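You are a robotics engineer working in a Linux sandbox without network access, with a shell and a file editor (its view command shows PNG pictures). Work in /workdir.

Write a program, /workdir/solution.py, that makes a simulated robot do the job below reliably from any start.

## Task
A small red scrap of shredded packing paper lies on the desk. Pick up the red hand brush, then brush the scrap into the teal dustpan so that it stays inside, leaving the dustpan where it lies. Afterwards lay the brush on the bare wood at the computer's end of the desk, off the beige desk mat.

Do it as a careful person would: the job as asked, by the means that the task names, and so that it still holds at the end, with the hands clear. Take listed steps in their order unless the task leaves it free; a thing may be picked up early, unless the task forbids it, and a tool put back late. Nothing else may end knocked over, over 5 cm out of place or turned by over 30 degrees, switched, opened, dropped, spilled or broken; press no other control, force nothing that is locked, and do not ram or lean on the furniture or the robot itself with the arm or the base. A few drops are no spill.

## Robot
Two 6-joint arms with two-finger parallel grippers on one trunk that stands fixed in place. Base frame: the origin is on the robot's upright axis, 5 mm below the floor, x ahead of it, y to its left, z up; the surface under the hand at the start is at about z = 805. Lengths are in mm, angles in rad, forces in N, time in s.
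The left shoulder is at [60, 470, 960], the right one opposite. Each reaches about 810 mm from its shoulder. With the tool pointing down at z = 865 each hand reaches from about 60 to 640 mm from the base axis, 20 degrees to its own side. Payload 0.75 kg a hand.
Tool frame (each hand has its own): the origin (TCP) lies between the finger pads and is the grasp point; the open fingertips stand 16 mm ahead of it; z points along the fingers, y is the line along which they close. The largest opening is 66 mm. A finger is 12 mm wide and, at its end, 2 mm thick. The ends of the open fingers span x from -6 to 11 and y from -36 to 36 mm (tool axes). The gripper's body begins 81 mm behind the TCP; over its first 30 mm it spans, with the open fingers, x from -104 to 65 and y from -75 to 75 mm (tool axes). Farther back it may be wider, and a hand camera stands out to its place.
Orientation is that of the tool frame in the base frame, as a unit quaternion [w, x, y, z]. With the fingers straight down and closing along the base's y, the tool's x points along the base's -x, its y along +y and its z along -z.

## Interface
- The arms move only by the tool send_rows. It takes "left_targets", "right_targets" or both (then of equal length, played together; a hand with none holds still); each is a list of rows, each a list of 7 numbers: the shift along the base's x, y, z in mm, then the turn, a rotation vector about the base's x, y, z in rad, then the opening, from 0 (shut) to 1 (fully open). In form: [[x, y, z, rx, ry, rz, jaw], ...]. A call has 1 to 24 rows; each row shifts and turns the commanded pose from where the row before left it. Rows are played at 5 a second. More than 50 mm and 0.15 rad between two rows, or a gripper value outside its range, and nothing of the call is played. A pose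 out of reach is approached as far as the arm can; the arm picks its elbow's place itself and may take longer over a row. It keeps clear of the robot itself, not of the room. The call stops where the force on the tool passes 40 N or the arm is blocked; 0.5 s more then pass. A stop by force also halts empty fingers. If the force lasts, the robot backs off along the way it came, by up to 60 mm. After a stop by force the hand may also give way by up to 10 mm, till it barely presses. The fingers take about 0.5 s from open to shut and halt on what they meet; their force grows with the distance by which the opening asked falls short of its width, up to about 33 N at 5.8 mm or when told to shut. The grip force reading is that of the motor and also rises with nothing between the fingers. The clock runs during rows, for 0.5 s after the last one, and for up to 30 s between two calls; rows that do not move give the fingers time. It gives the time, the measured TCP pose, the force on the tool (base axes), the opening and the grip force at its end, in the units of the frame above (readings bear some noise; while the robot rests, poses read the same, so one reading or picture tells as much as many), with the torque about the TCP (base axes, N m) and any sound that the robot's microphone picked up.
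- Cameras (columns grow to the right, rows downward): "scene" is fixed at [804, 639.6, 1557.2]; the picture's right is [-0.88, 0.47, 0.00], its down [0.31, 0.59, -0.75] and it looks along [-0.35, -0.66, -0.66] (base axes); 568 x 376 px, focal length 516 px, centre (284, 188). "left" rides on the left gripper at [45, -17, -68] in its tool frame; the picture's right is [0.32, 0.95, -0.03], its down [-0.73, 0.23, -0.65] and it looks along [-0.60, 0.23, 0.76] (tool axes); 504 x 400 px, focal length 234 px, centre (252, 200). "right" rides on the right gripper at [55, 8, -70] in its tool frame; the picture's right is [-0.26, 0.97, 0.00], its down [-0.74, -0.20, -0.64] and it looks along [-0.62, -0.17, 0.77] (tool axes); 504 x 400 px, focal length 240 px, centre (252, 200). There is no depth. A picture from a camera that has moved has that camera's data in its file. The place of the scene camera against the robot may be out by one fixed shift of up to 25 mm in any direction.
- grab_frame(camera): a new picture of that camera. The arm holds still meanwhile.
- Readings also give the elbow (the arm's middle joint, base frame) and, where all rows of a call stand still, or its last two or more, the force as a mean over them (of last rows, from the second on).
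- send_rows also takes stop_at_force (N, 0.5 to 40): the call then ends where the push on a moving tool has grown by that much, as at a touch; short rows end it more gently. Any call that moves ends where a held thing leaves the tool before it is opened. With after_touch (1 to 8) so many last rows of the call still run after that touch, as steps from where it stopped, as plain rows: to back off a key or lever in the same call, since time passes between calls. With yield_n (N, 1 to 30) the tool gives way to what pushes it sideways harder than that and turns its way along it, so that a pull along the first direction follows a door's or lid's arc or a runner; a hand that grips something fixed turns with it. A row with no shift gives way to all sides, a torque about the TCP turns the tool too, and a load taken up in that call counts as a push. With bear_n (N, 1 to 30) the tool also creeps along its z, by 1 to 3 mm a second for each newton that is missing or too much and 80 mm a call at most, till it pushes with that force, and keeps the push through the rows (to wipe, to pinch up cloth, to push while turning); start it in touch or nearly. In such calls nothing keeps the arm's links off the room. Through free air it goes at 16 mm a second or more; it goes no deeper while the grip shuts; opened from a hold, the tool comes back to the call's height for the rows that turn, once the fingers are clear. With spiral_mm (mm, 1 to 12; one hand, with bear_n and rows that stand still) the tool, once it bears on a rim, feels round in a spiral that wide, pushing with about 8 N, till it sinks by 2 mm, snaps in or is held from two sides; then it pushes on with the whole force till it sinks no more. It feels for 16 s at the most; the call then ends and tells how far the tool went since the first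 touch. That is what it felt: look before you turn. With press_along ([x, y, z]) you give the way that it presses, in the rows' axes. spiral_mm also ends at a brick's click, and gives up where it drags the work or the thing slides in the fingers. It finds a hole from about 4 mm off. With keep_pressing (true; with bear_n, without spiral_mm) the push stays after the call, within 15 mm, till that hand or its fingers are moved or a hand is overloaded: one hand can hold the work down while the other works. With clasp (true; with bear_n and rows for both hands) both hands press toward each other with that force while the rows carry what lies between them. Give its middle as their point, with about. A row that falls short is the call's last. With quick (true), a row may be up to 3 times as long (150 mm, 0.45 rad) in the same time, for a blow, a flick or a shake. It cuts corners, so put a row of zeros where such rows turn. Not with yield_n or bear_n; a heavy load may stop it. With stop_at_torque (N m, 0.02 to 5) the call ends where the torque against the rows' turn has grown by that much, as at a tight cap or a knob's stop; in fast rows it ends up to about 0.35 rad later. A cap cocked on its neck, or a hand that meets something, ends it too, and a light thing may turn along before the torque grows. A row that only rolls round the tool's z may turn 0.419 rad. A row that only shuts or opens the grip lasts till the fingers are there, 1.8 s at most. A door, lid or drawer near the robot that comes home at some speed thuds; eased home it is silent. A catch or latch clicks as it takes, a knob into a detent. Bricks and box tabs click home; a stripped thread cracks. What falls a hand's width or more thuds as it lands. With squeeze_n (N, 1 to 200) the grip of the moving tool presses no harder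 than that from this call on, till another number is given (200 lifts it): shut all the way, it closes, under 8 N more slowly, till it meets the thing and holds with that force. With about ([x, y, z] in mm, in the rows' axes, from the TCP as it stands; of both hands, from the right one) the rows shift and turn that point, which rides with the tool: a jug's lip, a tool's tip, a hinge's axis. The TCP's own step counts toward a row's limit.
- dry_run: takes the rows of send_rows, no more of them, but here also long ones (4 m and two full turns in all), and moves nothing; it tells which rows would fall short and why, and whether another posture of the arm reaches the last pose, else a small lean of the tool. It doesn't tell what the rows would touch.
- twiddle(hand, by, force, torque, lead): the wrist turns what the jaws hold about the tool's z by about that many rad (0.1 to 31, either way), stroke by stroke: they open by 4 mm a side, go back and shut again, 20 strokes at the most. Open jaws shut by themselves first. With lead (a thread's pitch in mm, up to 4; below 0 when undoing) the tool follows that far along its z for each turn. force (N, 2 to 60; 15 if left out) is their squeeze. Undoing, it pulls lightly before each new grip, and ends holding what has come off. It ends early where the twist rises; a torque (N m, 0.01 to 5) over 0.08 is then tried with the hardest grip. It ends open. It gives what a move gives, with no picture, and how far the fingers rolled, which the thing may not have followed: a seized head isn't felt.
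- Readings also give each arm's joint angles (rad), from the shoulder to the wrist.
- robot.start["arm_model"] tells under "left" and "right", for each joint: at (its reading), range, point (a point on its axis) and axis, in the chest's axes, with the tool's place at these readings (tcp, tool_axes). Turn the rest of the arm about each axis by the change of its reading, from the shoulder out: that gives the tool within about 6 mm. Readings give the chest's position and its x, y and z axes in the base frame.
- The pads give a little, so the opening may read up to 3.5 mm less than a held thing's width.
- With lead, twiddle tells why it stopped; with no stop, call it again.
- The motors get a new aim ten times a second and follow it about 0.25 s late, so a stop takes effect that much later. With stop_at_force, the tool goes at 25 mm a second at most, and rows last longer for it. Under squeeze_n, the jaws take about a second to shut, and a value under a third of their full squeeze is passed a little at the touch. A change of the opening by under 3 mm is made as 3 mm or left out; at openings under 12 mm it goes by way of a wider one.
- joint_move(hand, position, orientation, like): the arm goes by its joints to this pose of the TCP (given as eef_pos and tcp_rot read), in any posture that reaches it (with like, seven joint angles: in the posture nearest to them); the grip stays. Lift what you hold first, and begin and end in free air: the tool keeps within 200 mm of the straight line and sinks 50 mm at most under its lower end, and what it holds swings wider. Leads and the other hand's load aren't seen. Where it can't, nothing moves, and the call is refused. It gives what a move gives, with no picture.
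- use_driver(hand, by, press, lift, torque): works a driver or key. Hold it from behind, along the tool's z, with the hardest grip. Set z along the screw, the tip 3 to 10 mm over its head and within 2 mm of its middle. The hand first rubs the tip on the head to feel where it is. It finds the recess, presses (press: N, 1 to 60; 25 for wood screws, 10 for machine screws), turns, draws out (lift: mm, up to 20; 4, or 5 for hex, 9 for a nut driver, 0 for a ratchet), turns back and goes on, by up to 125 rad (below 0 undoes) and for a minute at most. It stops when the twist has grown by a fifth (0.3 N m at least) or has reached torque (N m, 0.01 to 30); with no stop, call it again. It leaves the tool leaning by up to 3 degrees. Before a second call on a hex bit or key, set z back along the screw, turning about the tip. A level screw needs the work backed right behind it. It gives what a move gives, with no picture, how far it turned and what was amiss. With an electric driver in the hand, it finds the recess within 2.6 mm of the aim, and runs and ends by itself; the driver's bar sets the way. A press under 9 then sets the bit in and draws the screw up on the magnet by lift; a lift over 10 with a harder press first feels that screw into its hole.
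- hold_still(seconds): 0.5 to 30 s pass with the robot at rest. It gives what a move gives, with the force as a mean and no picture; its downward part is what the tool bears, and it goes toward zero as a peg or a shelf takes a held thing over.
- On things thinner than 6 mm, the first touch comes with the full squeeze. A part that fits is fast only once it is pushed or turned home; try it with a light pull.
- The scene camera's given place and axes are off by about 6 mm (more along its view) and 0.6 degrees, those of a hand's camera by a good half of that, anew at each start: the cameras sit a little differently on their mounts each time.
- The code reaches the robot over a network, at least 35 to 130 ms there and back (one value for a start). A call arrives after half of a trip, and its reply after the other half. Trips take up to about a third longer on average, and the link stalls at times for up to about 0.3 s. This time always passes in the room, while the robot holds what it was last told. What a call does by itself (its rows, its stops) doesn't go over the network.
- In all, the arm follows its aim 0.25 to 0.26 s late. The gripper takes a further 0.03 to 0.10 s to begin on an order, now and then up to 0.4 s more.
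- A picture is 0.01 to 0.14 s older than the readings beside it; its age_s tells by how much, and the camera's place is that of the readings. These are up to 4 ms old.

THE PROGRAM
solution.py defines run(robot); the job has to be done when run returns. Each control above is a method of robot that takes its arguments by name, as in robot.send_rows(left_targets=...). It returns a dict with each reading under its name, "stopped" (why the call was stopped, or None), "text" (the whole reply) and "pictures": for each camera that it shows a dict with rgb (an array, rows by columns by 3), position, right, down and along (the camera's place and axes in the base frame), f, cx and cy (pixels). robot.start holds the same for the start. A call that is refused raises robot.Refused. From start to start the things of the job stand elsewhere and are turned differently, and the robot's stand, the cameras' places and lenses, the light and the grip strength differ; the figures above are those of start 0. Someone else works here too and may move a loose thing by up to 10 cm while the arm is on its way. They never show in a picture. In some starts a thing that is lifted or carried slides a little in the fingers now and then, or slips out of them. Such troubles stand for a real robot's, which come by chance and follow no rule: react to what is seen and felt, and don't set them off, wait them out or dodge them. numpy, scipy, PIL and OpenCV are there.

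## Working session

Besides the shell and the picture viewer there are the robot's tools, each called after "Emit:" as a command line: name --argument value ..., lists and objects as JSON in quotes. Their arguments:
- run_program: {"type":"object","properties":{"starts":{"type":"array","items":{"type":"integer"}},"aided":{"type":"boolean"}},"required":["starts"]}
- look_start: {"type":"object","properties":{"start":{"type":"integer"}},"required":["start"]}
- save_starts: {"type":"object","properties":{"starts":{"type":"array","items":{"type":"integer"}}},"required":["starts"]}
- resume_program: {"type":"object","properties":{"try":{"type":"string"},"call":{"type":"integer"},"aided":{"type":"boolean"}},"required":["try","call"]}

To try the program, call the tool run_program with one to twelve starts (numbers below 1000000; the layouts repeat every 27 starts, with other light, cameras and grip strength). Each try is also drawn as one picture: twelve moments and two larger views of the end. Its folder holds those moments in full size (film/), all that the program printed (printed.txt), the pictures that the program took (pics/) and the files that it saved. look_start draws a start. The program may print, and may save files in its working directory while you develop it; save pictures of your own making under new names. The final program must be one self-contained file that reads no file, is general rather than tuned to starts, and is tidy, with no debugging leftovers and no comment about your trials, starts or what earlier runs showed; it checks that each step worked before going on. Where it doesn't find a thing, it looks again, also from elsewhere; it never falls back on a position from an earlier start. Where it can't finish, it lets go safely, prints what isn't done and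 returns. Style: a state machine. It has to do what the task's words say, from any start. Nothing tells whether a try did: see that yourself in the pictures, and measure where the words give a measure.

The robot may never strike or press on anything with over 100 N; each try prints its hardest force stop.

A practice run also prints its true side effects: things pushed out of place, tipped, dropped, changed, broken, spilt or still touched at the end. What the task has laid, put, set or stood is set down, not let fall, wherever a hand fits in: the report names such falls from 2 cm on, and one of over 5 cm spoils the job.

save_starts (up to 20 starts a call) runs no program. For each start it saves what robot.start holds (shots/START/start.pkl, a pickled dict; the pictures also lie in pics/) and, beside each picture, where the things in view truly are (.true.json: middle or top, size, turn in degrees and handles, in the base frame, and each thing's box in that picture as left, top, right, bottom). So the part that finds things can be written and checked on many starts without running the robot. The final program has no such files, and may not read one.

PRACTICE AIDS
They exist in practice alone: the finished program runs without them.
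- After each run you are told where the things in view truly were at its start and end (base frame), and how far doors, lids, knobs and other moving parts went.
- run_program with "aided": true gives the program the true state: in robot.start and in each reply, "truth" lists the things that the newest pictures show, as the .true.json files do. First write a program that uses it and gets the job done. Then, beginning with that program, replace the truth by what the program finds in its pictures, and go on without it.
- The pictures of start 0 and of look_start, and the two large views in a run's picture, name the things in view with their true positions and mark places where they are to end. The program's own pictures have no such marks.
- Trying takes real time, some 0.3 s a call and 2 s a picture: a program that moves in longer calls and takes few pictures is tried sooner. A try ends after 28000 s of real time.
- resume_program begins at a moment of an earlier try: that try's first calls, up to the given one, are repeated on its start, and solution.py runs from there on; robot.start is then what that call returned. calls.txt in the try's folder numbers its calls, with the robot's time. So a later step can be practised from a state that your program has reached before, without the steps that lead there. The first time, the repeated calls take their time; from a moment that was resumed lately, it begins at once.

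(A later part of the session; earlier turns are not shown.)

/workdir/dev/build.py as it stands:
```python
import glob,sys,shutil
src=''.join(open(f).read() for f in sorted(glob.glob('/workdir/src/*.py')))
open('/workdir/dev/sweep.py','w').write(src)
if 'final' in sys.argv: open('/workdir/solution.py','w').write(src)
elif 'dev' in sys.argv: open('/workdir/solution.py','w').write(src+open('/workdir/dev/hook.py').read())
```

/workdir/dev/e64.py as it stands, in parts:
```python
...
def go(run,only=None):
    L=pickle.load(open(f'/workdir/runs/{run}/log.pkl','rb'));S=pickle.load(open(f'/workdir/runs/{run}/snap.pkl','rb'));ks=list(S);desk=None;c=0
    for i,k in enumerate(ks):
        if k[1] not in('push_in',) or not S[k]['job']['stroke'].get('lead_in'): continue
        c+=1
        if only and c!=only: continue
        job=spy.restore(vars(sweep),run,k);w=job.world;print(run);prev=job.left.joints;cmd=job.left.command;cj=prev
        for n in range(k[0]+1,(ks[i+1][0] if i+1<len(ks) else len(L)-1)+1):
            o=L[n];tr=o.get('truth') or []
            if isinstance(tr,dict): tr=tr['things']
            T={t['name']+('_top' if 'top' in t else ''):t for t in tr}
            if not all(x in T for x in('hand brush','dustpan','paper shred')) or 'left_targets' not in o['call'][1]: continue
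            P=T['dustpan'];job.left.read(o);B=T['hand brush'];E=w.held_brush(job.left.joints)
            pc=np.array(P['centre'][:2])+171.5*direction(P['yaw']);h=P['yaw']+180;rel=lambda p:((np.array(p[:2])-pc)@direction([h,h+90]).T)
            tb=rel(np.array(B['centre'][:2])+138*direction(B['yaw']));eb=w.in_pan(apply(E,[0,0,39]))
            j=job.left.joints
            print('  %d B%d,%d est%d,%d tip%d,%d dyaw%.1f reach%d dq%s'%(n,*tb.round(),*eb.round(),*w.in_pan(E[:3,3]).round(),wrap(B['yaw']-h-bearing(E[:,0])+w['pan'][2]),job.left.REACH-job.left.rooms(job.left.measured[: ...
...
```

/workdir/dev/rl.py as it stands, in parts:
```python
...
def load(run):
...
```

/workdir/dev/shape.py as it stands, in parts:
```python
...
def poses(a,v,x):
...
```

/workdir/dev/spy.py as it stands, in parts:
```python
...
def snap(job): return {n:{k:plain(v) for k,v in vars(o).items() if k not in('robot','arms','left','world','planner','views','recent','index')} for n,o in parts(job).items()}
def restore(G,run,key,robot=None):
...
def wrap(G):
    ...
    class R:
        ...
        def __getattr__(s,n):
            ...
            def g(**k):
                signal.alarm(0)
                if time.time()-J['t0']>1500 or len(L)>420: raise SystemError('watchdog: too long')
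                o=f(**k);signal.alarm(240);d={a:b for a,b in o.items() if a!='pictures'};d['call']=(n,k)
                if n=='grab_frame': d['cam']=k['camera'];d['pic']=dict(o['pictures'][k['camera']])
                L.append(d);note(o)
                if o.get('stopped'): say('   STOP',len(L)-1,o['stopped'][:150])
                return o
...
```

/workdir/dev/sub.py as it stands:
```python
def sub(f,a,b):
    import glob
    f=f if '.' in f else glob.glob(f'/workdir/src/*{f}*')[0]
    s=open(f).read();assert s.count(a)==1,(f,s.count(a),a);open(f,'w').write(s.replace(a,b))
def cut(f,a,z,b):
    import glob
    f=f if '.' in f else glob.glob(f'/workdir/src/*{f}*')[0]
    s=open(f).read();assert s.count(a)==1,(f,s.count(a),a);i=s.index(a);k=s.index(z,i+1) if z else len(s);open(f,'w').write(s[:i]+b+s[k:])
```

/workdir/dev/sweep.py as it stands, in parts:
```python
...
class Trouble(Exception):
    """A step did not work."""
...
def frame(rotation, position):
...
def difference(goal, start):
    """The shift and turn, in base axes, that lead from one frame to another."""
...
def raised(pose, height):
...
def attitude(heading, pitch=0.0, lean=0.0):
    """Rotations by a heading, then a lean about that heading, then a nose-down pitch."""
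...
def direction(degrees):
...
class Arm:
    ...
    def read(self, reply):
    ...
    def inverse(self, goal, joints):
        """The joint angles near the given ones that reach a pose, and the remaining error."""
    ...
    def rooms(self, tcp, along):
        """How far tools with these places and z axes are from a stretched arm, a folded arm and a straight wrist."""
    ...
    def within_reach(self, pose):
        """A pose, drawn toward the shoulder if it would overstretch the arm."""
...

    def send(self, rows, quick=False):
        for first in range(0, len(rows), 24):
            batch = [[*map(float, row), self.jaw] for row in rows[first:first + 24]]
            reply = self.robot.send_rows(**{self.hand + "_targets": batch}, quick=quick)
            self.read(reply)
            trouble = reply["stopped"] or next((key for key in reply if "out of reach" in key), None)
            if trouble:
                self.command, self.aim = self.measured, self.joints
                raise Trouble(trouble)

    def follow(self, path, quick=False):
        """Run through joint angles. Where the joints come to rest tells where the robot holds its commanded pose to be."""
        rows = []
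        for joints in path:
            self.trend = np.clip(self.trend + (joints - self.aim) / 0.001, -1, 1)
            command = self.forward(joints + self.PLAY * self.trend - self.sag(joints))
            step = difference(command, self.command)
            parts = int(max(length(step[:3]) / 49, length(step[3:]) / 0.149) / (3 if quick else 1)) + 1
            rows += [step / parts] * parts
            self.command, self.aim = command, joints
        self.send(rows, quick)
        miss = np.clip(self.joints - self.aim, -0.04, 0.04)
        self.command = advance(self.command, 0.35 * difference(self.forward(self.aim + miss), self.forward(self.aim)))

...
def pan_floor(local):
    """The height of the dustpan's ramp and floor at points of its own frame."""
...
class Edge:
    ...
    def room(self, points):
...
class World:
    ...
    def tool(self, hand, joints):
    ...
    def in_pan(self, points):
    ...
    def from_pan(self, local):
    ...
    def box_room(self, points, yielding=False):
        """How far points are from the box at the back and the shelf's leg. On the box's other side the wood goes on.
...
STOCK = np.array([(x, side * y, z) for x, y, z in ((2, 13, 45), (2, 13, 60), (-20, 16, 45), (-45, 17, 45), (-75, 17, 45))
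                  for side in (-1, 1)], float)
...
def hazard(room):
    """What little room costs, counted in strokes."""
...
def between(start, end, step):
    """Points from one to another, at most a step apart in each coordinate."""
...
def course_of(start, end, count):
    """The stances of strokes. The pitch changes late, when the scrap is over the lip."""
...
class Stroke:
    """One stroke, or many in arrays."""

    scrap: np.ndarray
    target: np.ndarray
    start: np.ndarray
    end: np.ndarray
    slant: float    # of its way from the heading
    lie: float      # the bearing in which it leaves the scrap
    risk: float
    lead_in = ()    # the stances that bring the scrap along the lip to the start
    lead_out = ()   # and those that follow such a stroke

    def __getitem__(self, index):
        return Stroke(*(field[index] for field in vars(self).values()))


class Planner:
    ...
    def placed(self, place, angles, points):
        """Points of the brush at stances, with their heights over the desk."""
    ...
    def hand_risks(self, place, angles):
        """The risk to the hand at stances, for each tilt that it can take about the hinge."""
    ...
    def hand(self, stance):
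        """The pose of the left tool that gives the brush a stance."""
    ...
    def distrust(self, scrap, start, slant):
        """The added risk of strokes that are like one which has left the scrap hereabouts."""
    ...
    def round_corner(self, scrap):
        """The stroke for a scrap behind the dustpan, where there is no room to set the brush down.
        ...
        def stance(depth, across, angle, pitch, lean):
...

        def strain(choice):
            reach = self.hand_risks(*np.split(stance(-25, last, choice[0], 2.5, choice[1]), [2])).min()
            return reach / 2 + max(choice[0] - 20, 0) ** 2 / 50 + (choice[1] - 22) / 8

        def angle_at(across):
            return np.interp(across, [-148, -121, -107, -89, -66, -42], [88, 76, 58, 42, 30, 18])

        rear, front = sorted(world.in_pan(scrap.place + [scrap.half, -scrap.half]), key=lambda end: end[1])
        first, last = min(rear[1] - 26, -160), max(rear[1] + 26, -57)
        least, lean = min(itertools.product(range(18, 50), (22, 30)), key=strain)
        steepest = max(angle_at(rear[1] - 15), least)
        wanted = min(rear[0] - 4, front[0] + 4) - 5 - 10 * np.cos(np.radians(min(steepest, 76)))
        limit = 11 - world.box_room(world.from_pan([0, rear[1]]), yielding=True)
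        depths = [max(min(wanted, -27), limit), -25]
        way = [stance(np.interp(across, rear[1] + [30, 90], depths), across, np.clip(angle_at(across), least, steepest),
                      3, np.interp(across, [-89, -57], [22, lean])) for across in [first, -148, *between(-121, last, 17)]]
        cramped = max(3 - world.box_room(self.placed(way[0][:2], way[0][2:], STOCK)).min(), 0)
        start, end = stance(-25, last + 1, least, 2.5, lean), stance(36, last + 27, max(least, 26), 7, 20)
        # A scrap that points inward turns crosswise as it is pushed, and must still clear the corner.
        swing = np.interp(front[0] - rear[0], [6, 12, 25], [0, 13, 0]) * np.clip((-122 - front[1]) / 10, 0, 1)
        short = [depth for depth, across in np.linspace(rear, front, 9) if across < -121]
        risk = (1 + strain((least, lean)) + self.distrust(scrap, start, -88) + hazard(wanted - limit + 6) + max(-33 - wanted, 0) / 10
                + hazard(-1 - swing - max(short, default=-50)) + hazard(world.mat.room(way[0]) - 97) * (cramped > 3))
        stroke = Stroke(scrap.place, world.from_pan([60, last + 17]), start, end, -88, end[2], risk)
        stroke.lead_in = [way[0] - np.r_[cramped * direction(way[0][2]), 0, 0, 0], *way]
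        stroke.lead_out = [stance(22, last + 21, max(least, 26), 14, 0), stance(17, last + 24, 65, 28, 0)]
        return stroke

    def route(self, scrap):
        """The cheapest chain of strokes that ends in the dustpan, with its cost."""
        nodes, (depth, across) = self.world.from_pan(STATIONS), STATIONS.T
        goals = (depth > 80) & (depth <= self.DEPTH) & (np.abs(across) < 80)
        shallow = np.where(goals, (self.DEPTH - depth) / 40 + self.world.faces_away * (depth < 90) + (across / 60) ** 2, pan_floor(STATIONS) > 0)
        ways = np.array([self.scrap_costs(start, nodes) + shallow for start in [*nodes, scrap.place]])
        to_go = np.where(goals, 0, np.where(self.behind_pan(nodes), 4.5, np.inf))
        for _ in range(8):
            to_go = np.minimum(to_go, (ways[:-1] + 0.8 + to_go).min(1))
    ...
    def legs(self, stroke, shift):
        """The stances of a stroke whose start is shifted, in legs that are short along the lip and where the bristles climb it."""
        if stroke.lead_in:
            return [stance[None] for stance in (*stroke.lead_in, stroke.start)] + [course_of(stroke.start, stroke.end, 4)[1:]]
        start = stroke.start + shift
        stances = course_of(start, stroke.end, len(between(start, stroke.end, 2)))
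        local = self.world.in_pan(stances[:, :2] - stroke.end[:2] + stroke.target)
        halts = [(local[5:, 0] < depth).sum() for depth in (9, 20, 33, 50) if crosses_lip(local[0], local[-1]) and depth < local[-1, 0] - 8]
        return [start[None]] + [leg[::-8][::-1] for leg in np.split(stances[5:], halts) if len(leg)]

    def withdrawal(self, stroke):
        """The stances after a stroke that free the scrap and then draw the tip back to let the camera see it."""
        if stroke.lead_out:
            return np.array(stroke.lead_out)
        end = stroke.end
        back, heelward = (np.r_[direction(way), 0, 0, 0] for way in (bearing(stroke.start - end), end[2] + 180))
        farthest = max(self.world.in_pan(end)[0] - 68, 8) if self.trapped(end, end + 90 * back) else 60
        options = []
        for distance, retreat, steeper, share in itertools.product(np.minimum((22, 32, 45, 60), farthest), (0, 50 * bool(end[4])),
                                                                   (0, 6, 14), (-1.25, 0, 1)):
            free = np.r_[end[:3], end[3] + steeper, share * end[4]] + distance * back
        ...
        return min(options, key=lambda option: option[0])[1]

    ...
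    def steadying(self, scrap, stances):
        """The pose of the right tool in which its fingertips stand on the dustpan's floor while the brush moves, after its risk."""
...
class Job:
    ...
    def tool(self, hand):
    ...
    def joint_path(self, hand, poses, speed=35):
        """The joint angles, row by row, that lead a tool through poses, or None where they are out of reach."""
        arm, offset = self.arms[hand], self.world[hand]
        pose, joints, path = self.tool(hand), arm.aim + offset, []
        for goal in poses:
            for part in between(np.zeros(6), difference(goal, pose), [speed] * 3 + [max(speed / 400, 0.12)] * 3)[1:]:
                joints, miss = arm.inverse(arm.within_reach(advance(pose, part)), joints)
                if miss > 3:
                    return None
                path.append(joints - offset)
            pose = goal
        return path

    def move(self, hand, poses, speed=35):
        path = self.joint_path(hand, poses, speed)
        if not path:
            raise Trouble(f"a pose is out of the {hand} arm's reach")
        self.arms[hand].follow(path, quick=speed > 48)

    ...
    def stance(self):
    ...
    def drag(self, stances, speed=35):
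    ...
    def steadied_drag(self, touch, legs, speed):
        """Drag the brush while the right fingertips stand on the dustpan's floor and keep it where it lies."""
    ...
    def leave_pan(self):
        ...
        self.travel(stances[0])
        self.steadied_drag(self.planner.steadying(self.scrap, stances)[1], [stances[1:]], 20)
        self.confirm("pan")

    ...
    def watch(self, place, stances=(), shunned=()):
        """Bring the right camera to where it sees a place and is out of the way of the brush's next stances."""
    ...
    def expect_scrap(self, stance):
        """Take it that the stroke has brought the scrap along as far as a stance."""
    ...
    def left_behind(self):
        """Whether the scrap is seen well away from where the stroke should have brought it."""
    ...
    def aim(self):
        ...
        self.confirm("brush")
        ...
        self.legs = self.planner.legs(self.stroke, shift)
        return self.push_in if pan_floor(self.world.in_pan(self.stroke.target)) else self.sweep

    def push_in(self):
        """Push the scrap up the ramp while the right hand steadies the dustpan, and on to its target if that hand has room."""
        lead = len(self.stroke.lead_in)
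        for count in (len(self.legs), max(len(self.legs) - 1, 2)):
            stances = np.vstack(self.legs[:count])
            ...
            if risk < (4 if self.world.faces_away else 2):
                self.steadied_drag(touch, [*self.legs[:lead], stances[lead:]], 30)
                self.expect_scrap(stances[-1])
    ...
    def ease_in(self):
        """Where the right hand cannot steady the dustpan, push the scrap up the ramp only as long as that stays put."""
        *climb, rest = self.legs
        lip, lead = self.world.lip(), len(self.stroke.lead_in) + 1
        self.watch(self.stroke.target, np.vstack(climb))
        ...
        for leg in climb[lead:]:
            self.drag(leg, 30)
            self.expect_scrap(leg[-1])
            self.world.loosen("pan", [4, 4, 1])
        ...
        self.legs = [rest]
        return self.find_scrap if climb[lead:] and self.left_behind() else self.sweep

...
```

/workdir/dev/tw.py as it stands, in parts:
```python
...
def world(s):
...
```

```bash
cd /workdir/runs && grep -B7 -A12 "STOP" 070_start610/spy.txt | cut -c1-150; echo; grep -B5 "STOP" 070_start597/spy.txt | cut -c1-150; echo; grep -B6 -A2 "TROUBLE" 070_start613/spy.txt | cut -c1-150; echo; grep -B12 -A3 TROUBLE 070_start619/spy.txt | cut -c1-150;  grep -B6 -A8 TROUBLE 070_start646/spy.txt | cut -c1-150
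```

```text
    pic 108 r bp br(151 0.70 7.3) pa(98 0.58 1.8)
    drag 110 to 77 -31 -79 20 0 err 0 -5 0 1 0
FIND_SCRAP @110 t232
    pic 112 r bp br(106 0.98 0.5) pa(244 0.66 3.4) found-pa(240 0.89 0.7) sc[95 20 L22 c0.72 d305]
   -> S[95 20]  TRUE S[3 -12 a55 t9] dpan[0 1 0] berr[-42 157 z21 y-9.1] gap 67/68 grip[-261 1 67] w21.8
LAY_DOWN @112 t236
    drag 114 to 70 -85 -70 50 0 err 2 -2 0 -1 0
   STOP 118 stopped in row 4 (left hand): the force on the tool passed its limit at 40 N (the readings are from after the stop); the commanded pose is
   TROUBLE stopped in row 4 (left hand): the force on the tool passed its limit at 40 N (the readings are from after the stop); the commanded pose is 
RECOVER @119 t258
   -> S?  TRUE S[3 -12 a55 t9] dpan[0 1 0] berr[-53 151 z57 y-0.6] gap 64/68 grip[-261 1 67] w21.6
FIND_SCRAP @120 t259
    pic 122 r bp br(164 0.99 3.4) pa(216 0.87 1.2) sc[96 20 L22 c0.72 d326]
   -> S[96 20]  TRUE S[3 -12 a55 t9] dpan[0 1 0] berr[-55 160 z59 y-0.6] gap 62/68 grip[-265 0 66] w21.6
LAY_DOWN @122 t261
    drag 123 to 70 -85 -70 50 0 err -20 1 0 5 0
    drag 129 to 106 -183 -70 14 0 err -1 3 0 2 1
    pic 132 r bp br(67 0.97 4.8) pa(277 0.96 4.6) sc[98 20 L23 c0.69 d319]
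    drag 133 to 63 -212 0 3 0 err -3 2 0 1 0
    pic 135 r bp br(128 0.84 4.3) pa(111 0.87 5.3) slid(130 0.85 2.0) found-pa(111 0.87 2.4)

FIND_SCRAP @180 t342
   -> S[-18 -81]  TRUE S[-13 -82 a90 t180] dpan[-45 -53 -1] berr[-5 0 z1 y-0.1] gap 83/83 grip[-261 0 67] w21.8
APPROACH @180 t342
    plan 7.3 2.7s | CORNER phi-88/-95 h-76 p2-7 r1 ->[60 -40] +1
    drag 182 to 70 -85 -60 50 0 err 4 -1 0 -1 0
   STOP 186 stopped in row 4 (left hand): the force on the tool passed its limit at 40 N (the readings are from after the stop); the commanded pose is

APPROACH @58 t137
    plan 7.9 13.3s | CORNER phi-88/-94 h-71 p2-7 r2 ->[60 -40] +1
    drag 59 to -48 -187 -4 -1 0 err 2 -2 0 1 0
AIM @59 t157
    pic 60 r bp br(125 0.81 1.3) pa(207 0.98 0.8) slid(146 0.94 1.4) sc[-35 -149 L24 c0.70 d351]
PUSH_IN @60 t157
   TROUBLE a pose is out of the right arm's reach  TRUE S[256 -177 a94 t0] dpan[0 0 0] berr[-329 -75 z-22 y-3.1]
RECOVER @60 t157
   -> S[-35 -149]  TRUE S[256 -177 a94 t0] dpan[0 0 0] berr[-319 -80 z3 y-2.4] grip[-257 0 68] w21.9

PUSH_IN @79 t156
    drag 85 to 91 -39 -29 22 0 err 3 0 0 -1 0
WITHDRAW @86 t167
    pic 88 r bp br(118 0.94 2.2) pa(204 0.66 4.4) sc[80 -21 L19 c0.42 d324]
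FIND_SCRAP @88 t169
   -> S[80 -21]  TRUE S[78 -22 a134 t0] dpan[-6 -13 0] berr[8 -2 z1 y0.5] gap 27/47 grip[-256 -1 65] w21.7
LAY_DOWN @88 t169
    drag 89 to 70 -85 -65 50 0 err 8 -2 0 -2 0
    drag 93 to 113 -180 -65 14 0 err 4 -1 0 -1 0
    pic 96 r bp br(125 0.95 2.7) pa(323 0.97 4.3) sc[78 -23 L25 c0.71 d331]
    drag 98 to 86 -211 0 3 0 err 0 1 0 0 0
    pic 100 r bp br(153 0.80 1.4) pa(221 0.98 1.8) slid(165 0.86 2.9) sc[79 -23 L25 c0.79 d342]
   TROUBLE the dustpan has moved  TRUE S[79 -23 a134 t0] dpan[-6 -13 -1] berr[-2 -1 z0 y0.8] gap 37/45
RECOVER @100 t202
   -> S[79 -23]  TRUE S[79 -23 a134 t0] dpan[-6 -13 -1] berr[0 2 z0 y-0.5] gap 37/45 grip[-255 0 65] w21.8
FIND_SCRAP @101 t204
LAY_DOWN @125 t260
    drag 127 to 70 -85 -65 50 0 err 15 -2 0 -4 0
    drag 131 to 107 -182 -65 14 0 err 1 2 0 -1 0
    pic 134 r bp br(93 0.98 0.5) pa(247 0.89 5.5) found-pa(239 0.88 4.2) sc[141 29 L26 c0.75 d288]
    drag 136 to 63 -210 3 3 0 err -2 2 0 -1 0
    pic 138 r bp br(179 0.85 2.2) pa(166 0.97 2.2)
   TROUBLE the dustpan has moved  TRUE S[-4 -88 a83 t0] dpan[2 0 0] berr[133 -34 z2 y53.9] gap 63/38
RECOVER @138 t296
   -> S?  TRUE S[-4 -88 a83 t0] dpan[2 0 0] berr[139 -30 z23 y53.8] gap 63/38 grip[-253 1 67] w21.6
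FIND_SCRAP @139 t298
    pic 141 r bp br(71 0.87 0.8) pa(185 0.73 2.1) sc[142 29 L26 c0.77 d287]
   -> S[142 29]  TRUE S[-4 -88 a83 t0] dpan[2 0 0] berr[141 -30 z25 y53.8] gap 62/38 grip[-252 1 66] w21.6
LAY_DOWN @141 t302
    drag 142 to 65 -208 3 3 0 err 4 -2 0 1 0
    pic 144 r bp br(144 0.74 2.3) pa(210 0.88 0.9) found-pa(210 0.88 1.1) sc[141 29 L26 c0.65 d331]
```

```bash
cd /workdir/dev && cat > e68.py <<'EOF'
import sys,pickle,glob,numpy as np,sweep,spy
from sweep import *
np.set_printoptions(precision=2,suppress=True,linewidth=170)
for run,ns in(('070_start610',(114,118,123,129)),('070_start597',(182,186))):
    L=pickle.load(open(f'/workdir/runs/{run}/log.pkl','rb'));S=pickle.load(open(f'/workdir/runs/{run}/snap.pkl','rb'))
    k=[k for k in S if k[0]<=ns[0]][-1];job=spy.restore(vars(sweep),run,k)
    for n in ns:
        o=L[n];job.left.read(o);m=job.left.measured
        print(n,len(o['call'][1]['left_targets']),m[:3,3].round(),np.degrees(job.left.joints).round(),np.array(job.left.rooms(m[:3,3],m[:3,2])).round(),o['left_contact_force'])
        if o.get('stopped'): print(np.array(o['call'][1]['left_targets'])[:7,:6])
run='070_start613';job=spy.restore(vars(sweep),run,(60,'push_in'));r,t=job.planner.steadying(job.scrap,np.vstack(job.legs));a=job.arms['right']
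print(r,t.round(2),np.degrees(a.aim).round(),np.degrees(a.limits).round().T)
for h in(200,170,120,30):
    j,m=a.inverse(raised(t,h),a.zero);print(h,np.degrees(j).round(),m,job.joint_path('right',[raised(t,h)]) is None)
EOF
python e68.py
```

```text
114 9 [ 568.  -16. 1055.] [ 35.  40.  56.  65.  36. -70.] [ 17. 184.  22.] [-23.0, 14.3, -3.9]
118 14 [ 560.    8. 1036.] [ 34.  37.  61.  60.  38. -67.] [ 29. 178.  24.] [-19.5, 14.3, -2.6]
[[-10.3   18.5   19.07   0.04  -0.     0.  ]
 [ -5.96  14.45  -2.19   0.05   0.02  -0.  ]
 [ -5.99  14.44  -2.2    0.05   0.02  -0.  ]
 [ -5.03  12.88   6.26   0.08   0.02  -0.  ]
 [ -6.47  13.93  -1.98   0.09   0.03  -0.  ]
 [ -6.4   14.08  -2.13   0.09   0.03  -0.  ]
 [ -8.19  17.78 -19.78   0.09   0.05  -0.  ]]
123 7 [ 570.  -15. 1075.] [ 35.  39.  55.  66.  35. -70.] [ 15. 183.  21.] [-23.1, 15.0, -4.8]
129 14 [491. 188. 953.] [ 27.  21.  86.  20.  56. -49.] [ 95. 140.  43.] [18.4, -10.5, 1.3]
182 11 [ 569.  -46. 1054.] [ 41.  42.  52.  48.  24. -52.] [ 10. 187.  10.] [-19.2, 13.0, -1.7]
186 14 [ 558.  -23. 1028.] [ 40.  39.  58.  41.  28. -48.] [ 23. 181.  14.] [-17.3, 13.4, -2.1]
[[-12.01  18.62  20.24   0.04   0.     0.  ]
 [ -7.61  13.88  -2.31   0.05   0.03   0.  ]
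 [ -7.62  13.91  -2.32   0.05   0.03   0.  ]
 [ -7.63  13.88  -1.51   0.08   0.05   0.  ]
 [ -6.08  12.75   6.49   0.07   0.03   0.  ]
 [ -7.54  14.    -1.9    0.08   0.05   0.  ]
 [-10.07  17.35 -20.     0.09   0.06   0.  ]]
0.07679318751257942 [[  -0.48   -0.87    0.05  544.99]
 [  -0.87    0.48    0.09 -255.25]
 [  -0.1     0.     -0.99  822.29]
 [   0.      0.      0.      1.  ]] [ 28.  27.  66.  21.  59. 142.] [[-175. -104.    2. -175. -105. -175.]
 [ 175.   70.  178.  175.  126.  175.]]
200 [ 22.  34.  47.   4.  94. -38.] 0.004479514015220214 True
170 [ 22.  33.  54.   4.  88. -39.] 0.0019879415701480317 True
120 [ 22.  34.  63.   4.  79. -39.] 0.0012544076019930955 True
30 [ 22.  39.  72.   4.  65. -40.] 0.0020084912182323153 True
```

```bash
cd /workdir/dev && python e58.py 070_start619 70 89; grep "drag 7[0-9] " ../runs/070_start619/spy.txt; python e58.py 070_start607 71 92
```

```text
70 l2 S[3 -63] a99 t10 B[-8 -47] th26 tilt22 z43 P[551 -172  0]
71 l4 S[46 -39] a115 t15 B[45 -20] th29 tilt22 z57 P[551 -172  0]
72 r8 S[48 -39] a110 t14 B[44 -21] th29 tilt22 z58 P[550 -173  0]
73 r12 S[49 -39] a110 t14 B[44 -21] th29 tilt22 z58 P[550 -173  0]
75 r6 B[44 -21] th29 tilt22 z58 P[550 -173  0]
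76 l14 B[-19 -14] th65 tilt29 z103 P[550 -173  0]
78 l15 S[60 -33] a118 t0 B[-16  1] th60 tilt23 z90 P[550 -173  0]
80 r11 B[-16  2] th60 tilt23 z90 P[550 -173  0]
81 r1 B[-16  2] th60 tilt23 z90 P[550 -173  0]
82 r1 B[-16  2] th60 tilt23 z90 P[550 -173  0]
83 r1 B[-17  1] th60 tilt23 z90 P[549 -174  0]
84 r3 B[-18 -5] th59 tilt23 z90 P[547 -183  1]
85 l7 B[60 -30] th59 tilt22 z91 P[547 -183  1]
86 r8 B[58 -34] th60 tilt22 z91 P[543 -186  0]
87 r5 B[58 -34] th60 tilt22 z91 P[543 -186  0]
89 l11 S[78 -22] a134 t0 B[33 -1] th23 tilt51 z134 P[543 -186  0]
    drag 70 to -25 -57 -64 3 22 err -1 -2 0 -1 0
    drag 71 to 36 -30 -63 7 20 err -2 3 0 1 0
    drag 76 to 21 -34 -24 28 0 err 3 1 0 -2 0
    drag 78 to 14 -17 -29 22 0 err 3 1 0 -1 0
71 l8 S[19 -54] a107 t169 B[32 -33] th33 tilt23 z54 P[509 -220 -10]
72 r8 S[19 -53] a106 t170 B[32 -34] th32 tilt22 z56 P[504 -223 -10]
73 r18 S[19 -53] a106 t170 B[32 -34] th32 tilt22 z56 P[504 -223 -10]
75 r11 B[31 -34] th32 tilt22 z56 P[503 -223 -10]
76 l19 B[-37 -39] th65 tilt28 z98 P[484 -241 -10]
77 r1 B[-37 -39] th65 tilt28 z99 P[484 -241 -10]
79 l24 S[34 -45] a102 t170 B[-37 -25] th66 tilt22 z86 P[482 -241 -10]
81 r13 B[-35 -22] th65 tilt22 z86 P[482 -241 -10]
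82 r1 B[-35 -22] th65 tilt22 z86 P[482 -241 -10]
83 r1 B[-35 -22] th65 tilt22 z86 P[482 -241 -10]
84 r1 B[-35 -22] th65 tilt22 z86 P[482 -241 -10]
85 r1 B[-35 -22] th65 tilt22 z86 P[482 -241 -10]
86 r3 B[-33 -21] th65 tilt22 z86 P[484 -240 -10]
87 l12 B[70 -28] th66 tilt20 z87 P[484 -240 -10]
88 r8 B[71 -28] th66 tilt20 z87 P[484 -240 -10]
89 r24 B[71 -28] th66 tilt20 z87 P[484 -240 -10]
91 r19 B[71 -28] th66 tilt20 z87 P[484 -240 -10]
92 l6 B[23 -12] th65 tilt38 z118 P[484 -240 -10]
```

```bash
cd /workdir/dev && grep -l "^EASE" ../runs/0{68,69,70}*/spy.txt; cat > ed.py <<'EOF'
from sub import *
cut('plan','        rear, front = sorted(world.in_pan','    def route(self, scrap):','''        rear, front = sorted(world.in_pan(scrap.place + [scrap.half, -scrap.half]), key=lambda end: end[1])
        first, last = min(rear[1] - 26, -160), max(rear[1] + 38, -41)
        least, lean = min(itertools.product(range(18, 50), (22, 29)), key=strain)
        wanted = min(rear[0] - 4, front[0] + 4) - 4 - 15 * np.cos(np.radians(np.clip(angle_at(rear[1] - 15), least, 76)))
        limit = 11 - world.box_room(world.from_pan([0, rear[1]]), yielding=True)
        depths = np.maximum([min(wanted, -27), -28], limit)
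        way = [stance(np.interp(across, rear[1] + [30, 90], depths), across, max(angle_at(across), least),
                      3, np.interp(across, [-89, -57], [22, lean])) for across in [first, -148, *between(-121, last - 16, 17)]]
        cramped = max(3 - world.box_room(self.placed(way[0][:2], way[0][2:], STOCK)).min(), 0)
        start, end = stance(-24, last, least, 3, lean), stance(37, last + 26, max(least, 26), 9, 20)
        # A scrap that points inward turns crosswise as it is pushed, and must still clear the corner.
        swing = np.interp(front[0] - rear[0], [6, 12, 25], [0, 13, 0]) * np.clip((-122 - front[1]) / 10, 0, 1)
        short = [depth for depth, across in np.linspace(rear, front, 9) if across < -121]
        risk = (1 + strain((least, lean)) + self.distrust(scrap, start, -88) + hazard(wanted - limit + 6) + max(-36 - wanted, 0) / 10
                + hazard(-1 - swing - max(short, default=-50)) + hazard(world.mat.room(way[0]) - 97) * (cramped > 3))
        stroke = Stroke(scrap.place, world.from_pan([58, last + 7]), start, end, -88, end[2], risk)
        stroke.lead_in = [way[0] - np.r_[cramped * direction(way[0][2]), 0, 0, 0], *way]
        stroke.lead_out = [stance(30, last + 23, max(least, 28), 20, 8), stance(23, last + 20, 50, 30, 0)]
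        return stroke

''')
sub('plan','''stance(-25, last, choice[0], 2.5, choice[1])''','''stance(-25, last, choice[0], 3, choice[1])''')
sub('plan','''            return [stance[None] for stance in (*stroke.lead_in, stroke.start)] + [course_of(stroke.start, stroke.end, 4)[1:]]
''','''            return [*np.array([*stroke.lead_in[1:], stroke.start])[:, None], course_of(stroke.start, stroke.end, 4)[1:], stroke.lead_out]
''')
sub('plan','''        if stroke.lead_out:
            return np.array(stroke.lead_out)
''','')
sub('plan','''    lead_out = ()   # and those that follow such a stroke''','''    lead_out = ()   # and those that then raise the brush off the wall''')
sub('job','''        return self.push_in if pan_floor(self.world.in_pan(self.stroke.target)) else self.sweep

''','''        if self.stroke.lead_in:
            return self.sweep_round
        return self.push_in if pan_floor(self.world.in_pan(self.stroke.target)) else self.sweep

    def sweep_round(self):
        """Sweep the scrap round the corner of a dustpan that faces away and up its ramp, steadied if the right hand has room."""
        stances = np.vstack(self.legs)
        risk, touch = self.planner.steadying(self.scrap, stances)
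        if risk < 6:
            self.steadied_drag(touch, self.legs, 30)
        else:
            self.watch(self.stroke.target, stances)
            self.drag(stances, 20)
        self.expect_scrap(self.stroke.end)
        return self.find_scrap

''')
sub('job','''        lead = len(self.stroke.lead_in)
        for count''','''        for count''')
sub('job','''self.steadied_drag(touch, [*self.legs[:lead], stances[lead:]], 30)''','''self.steadied_drag(touch, [stances], 30)''')
cut('job','''        *climb, rest = self.legs
''','''            self.drag(leg, 30)
            self.expect_scrap(leg[-1])''','''        start, *climb, rest = self.legs
        lip = self.world.lip()
        self.watch(self.stroke.target, np.vstack([start, *climb]))
        self.drag(start)
        for leg in climb:
''')
sub('job','if climb[lead:] and self.left_behind()','if climb and self.left_behind()')
cut('job','''        """The joint angles, row by row''','''                joints, miss = arm''','''        """The joint angles, row by row, that lead a tool through poses, or None where they are out of reach.

        A wrist that rolls fast lags and leaves its way, so the hand with the brush takes more rows for that.
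        """
        arm, offset = self.arms[hand], self.world[hand]
        pose, joints, path = self.tool(hand), arm.aim + offset, []
        for goal in poses:
            step = difference(goal, pose)
            rows = max(np.abs(step[:3]).max() / speed, np.abs(step[3:]).max() / max(speed / 400, 0.12))
            if arm.jaw < 1:
                rows = max(rows, np.abs(arm.inverse(arm.within_reach(goal), joints)[0] - joints).max() / (0.1 if speed <= 30 else 0.2))
            for part in np.linspace(0, step, int(rows) + 2)[1:]:
''')
sub('job','''        path = self.joint_path(hand, poses, speed)
        if not path:
            raise Trouble(f"a pose is out of the {hand} arm's reach")
        self.arms[hand].follow(path, quick=speed > 48)''','''        """Move a tool through poses. An open hand whose wrist would meet its stop turns the other way round."""
        arm, path = self.arms[hand], self.joint_path(hand, poses, speed)
        if not path and arm.jaw == 1:
            path = self.joint_path(hand, [frame(arm.home[:3, :3], (self.tool(hand) + poses[0])[:3, 3] / 2), *poses], speed)
        if not path:
            raise Trouble(f"a pose is out of the {hand} arm's reach")
        arm.follow(path, quick=speed > 48)''')
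sub('job','''[stances[1:]], 20)''','''[stances[1:]], 7)''')
EOF
python ed.py && python build.py dev && grep -n "speed\b.*[4-9][0-9]\|, [5-9][0-9])$" ../src/50_job.py | head -20; cat > e69.py <<'EOF'
import sys,pickle,glob,numpy as np,sweep,spy
from sweep import *
np.set_printoptions(precision=2,suppress=True,linewidth=170)
for d in sorted(glob.glob('/workdir/runs/070_start*')):
    run=d.split('/')[-1];S=pickle.load(open(d+'/snap.pkl','rb'))
    k=[k for k in S if k[1]=='push_in' and S[k]['job']['stroke'].get('lead_in')][0]
    job=spy.restore(vars(sweep),run,k);p=job.planner;s=p.round_corner(job.scrap);legs=p.legs(s,0);st=np.vstack(legs);r,t=p.steadying(job.scrap,st)
    tilt=lambda x:np.degrees(np.arcsin((attitude(x[2],0,x[4]).T@p.hand(x)[:3,2])[0]))
    arm=job.arms['right'];poses=[raised(t,170),raised(t,30)]
    print(run[9:],'r%.1f steady %.1f'%(s.risk,r),bool(job.joint_path('right',poses)),bool(job.joint_path('right',[frame(arm.home[:3,:3],(job.tool('right')+poses[0])[:3,3]/2),*poses])),'tilt',np.array([tilt(x) for x in st]).round().astype(int),'hand',p.hand_risks(st[:,:2],st[:,2:]).min(-1).round().astype(int),len(job.joint_path('left',[p.hand(x) for x in st],30)))
EOF
python e69.py
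```

```text
../runs/068_start510/spy.txt
47:            rows = max(np.abs(step[:3]).max() / speed, np.abs(step[3:]).max() / max(speed / 400, 0.12))
65:        arm.follow(path, quick=speed > 48)
115:        step = np.array([60, 60, 12, 12, 12]) * max(speed / 48, 1)
273:        least, widest = (56, 118) if not self.strokes_left else (68, 100) if self.swept else (76, 96)
596 r1.5 steady 0.7 True True tilt [35 51 34 20 16 16 17 23 17 17 17 33 40] hand [0 0 0 0 0 0 0 0 0 0 0 0 0] 51
597 r1.5 steady 1.9 True True tilt [60 70 59 33 30 30 41 59 42 40 32 60 60] hand [0 6 0 0 0 0 0 0 0 0 0 0 1] 88
607 r2.4 steady 0.1 True True tilt [70 70 60 40 30 40 54 60 53 40 40 61 60] hand [ 2 45  0  0  0  0  0  0  0  0  0  0  1] 82
610 r1.7 steady 0.1 True True tilt [70 70 70 36 27 25 30 30 30 30 30 40 60] hand [ 3 62  1  0  0  0  0  0  0  0  0  0  1] 56
613 r2.2 steady 0.1 False True tilt [60 70 55 30 23 20 21 22 22 23 24 34 50] hand [ 0 32  0  0  0  0  0  0  0  0  0  0  0] 52
617 r6.2 steady 0.1 True True tilt [51 60 42 30 37 45 50 52 50 43 42 70 60] hand [0 0 0 0 0 0 1 1 0 0 0 9 1] 69
618 r1.0 steady 1.7 True True tilt [28 42 28 19 13 14 16 24 18 16 15 30 35] hand [0 0 0 0 0 0 0 0 0 0 0 0 0] 52
619 r1.8 steady 1.5 True True tilt [60 70 60 33 24 25 30 31 30 30 30 41 50] hand [ 0 28  0  0  0  0  0  0  0  0  0  0  1] 55
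644 r3.8 steady 0.1 True True tilt [50 60 41 30 33 43 50 51 52 44 42 70 60] hand [0 0 0 0 0 0 1 1 0 0 0 7 1] 70
646 r20.5 steady 1.3 True True tilt [59 70 58 33 24 24 30 41 30 30 30 43 50] hand [ 0 17  0  0  0  0  0  0  0  0  0  0  1] 66
```

```bash
cd /workdir/dev && cat > ed.py <<'EOF'
from sub import *
sub('plan','''        def strain(choice):
            reach = self.hand_risks(*np.split(stance(-25, last, choice[0], 3, choice[1]), [2])).min()
            return reach / 2 + max(choice[0] - 20, 0) ** 2 / 50 + (choice[1] - 22) / 8

        def angle_at(across):
            return np.interp(across, [-148, -121, -107, -89, -66, -42], [88, 76, 58, 42, 30, 18])
''','''        def reach(across, angle, lean):
            return self.hand_risks(*np.split(stance(-26, across, angle, 3, lean), [2])).min()

        def strain(choice):
            return reach(last, *choice) / 2 + max(choice[0] - 20, 0) ** 2 / 50 + (choice[1] - 22) / 8

        def angle_at(across):
            return np.interp(across, [-155, -121, -107, -89, -66, -42], [most, 76, 58, 42, 30, 18])
''')
sub('plan','''        least, lean = min(itertools''','''        most = min(range(76, 90, 3), key=lambda angle: reach(-145, angle, 22) - angle / 12)
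        least, lean = min(itertools''')
sub('plan','[first, -148, *between','[first, -155, *between')
sub('plan','stance(30, last + 23, max(least, 28), 20, 8)','stance(30, last + 23, max(least + 4, 28), 20, 8)')
sub('job','arm.follow(path, quick=speed > 48)','arm.follow(path)')
sub('job','''        step = np.array([60, 60, 12, 12, 12]) * max(speed / 48, 1)
        legs = [between(start, end, step)[1:]''','''        legs = [between(start, end, [60, 60, 12, 12, 12])[1:]''')
sub('job','max(speed / 400, 0.12))','0.12)')
sub('arm','def send(self, rows, quick=False):','def send(self, rows):')
sub('arm',''': batch}, quick=quick)''',''': batch})''')
sub('arm','def follow(self, path, quick=False):','def follow(self, path):')
sub('arm',''' / 0.149) / (3 if quick else 1)) + 1''',''' / 0.149)) + 1''')
sub('arm','self.send(rows, quick)','self.send(rows)')
EOF
python ed.py && python build.py dev && python e69.py && sed -i 's/>1500 or len(L)>420/>2000 or len(L)>420/' spy.py; sed -i "s/k\[1\] not in('push_in',)/k[1] not in('push_in','sweep_round')/" e63.py e64.py
```

```text
596 r1.5 steady 0.7 True True tilt [35 50 34 20 16 16 17 23 17 17 17 33 40] hand [0 0 0 0 0 0 0 0 0 0 0 0 0] 51
597 r1.5 steady 1.9 True True tilt [50 60 59 33 30 30 41 59 42 40 32 60 60] hand [0 0 0 0 0 0 0 0 0 0 0 0 1] 84
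607 r2.4 steady 0.1 True True tilt [51 60 60 40 30 40 54 60 53 40 40 61 60] hand [0 0 0 0 0 0 0 0 0 0 0 0 1] 78
610 r1.7 steady 0.1 True True tilt [51 60 70 36 27 25 30 30 30 30 30 40 60] hand [0 0 1 0 0 0 0 0 0 0 0 0 1] 54
613 r2.2 steady 0.1 False True tilt [51 60 55 30 23 20 21 22 22 23 24 34 50] hand [0 0 0 0 0 0 0 0 0 0 0 0 0] 48
617 r6.3 steady 0.1 True True tilt [51 59 42 30 37 45 50 52 50 43 42 70 60] hand [0 0 0 0 0 0 1 1 0 0 0 0 1] 71
618 r1.0 steady 1.6 True True tilt [28 40 28 19 13 14 16 24 18 16 15 30 35] hand [0 0 0 0 0 0 0 0 0 0 0 0 0] 52
619 r1.8 steady 1.5 True True tilt [51 60 60 33 24 25 30 31 30 30 30 41 50] hand [0 0 0 0 0 0 0 0 0 0 0 0 1] 52
644 r3.8 steady 0.1 True True tilt [50 56 41 30 33 43 51 52 48 43 42 70 60] hand [0 0 0 0 0 0 1 0 0 0 0 0 1] 68
646 r20.5 steady 1.3 True True tilt [42 60 58 33 24 24 30 41 30 30 30 43 50] hand [0 0 0 0 0 0 0 0 0 0 0 0 1] 60
```

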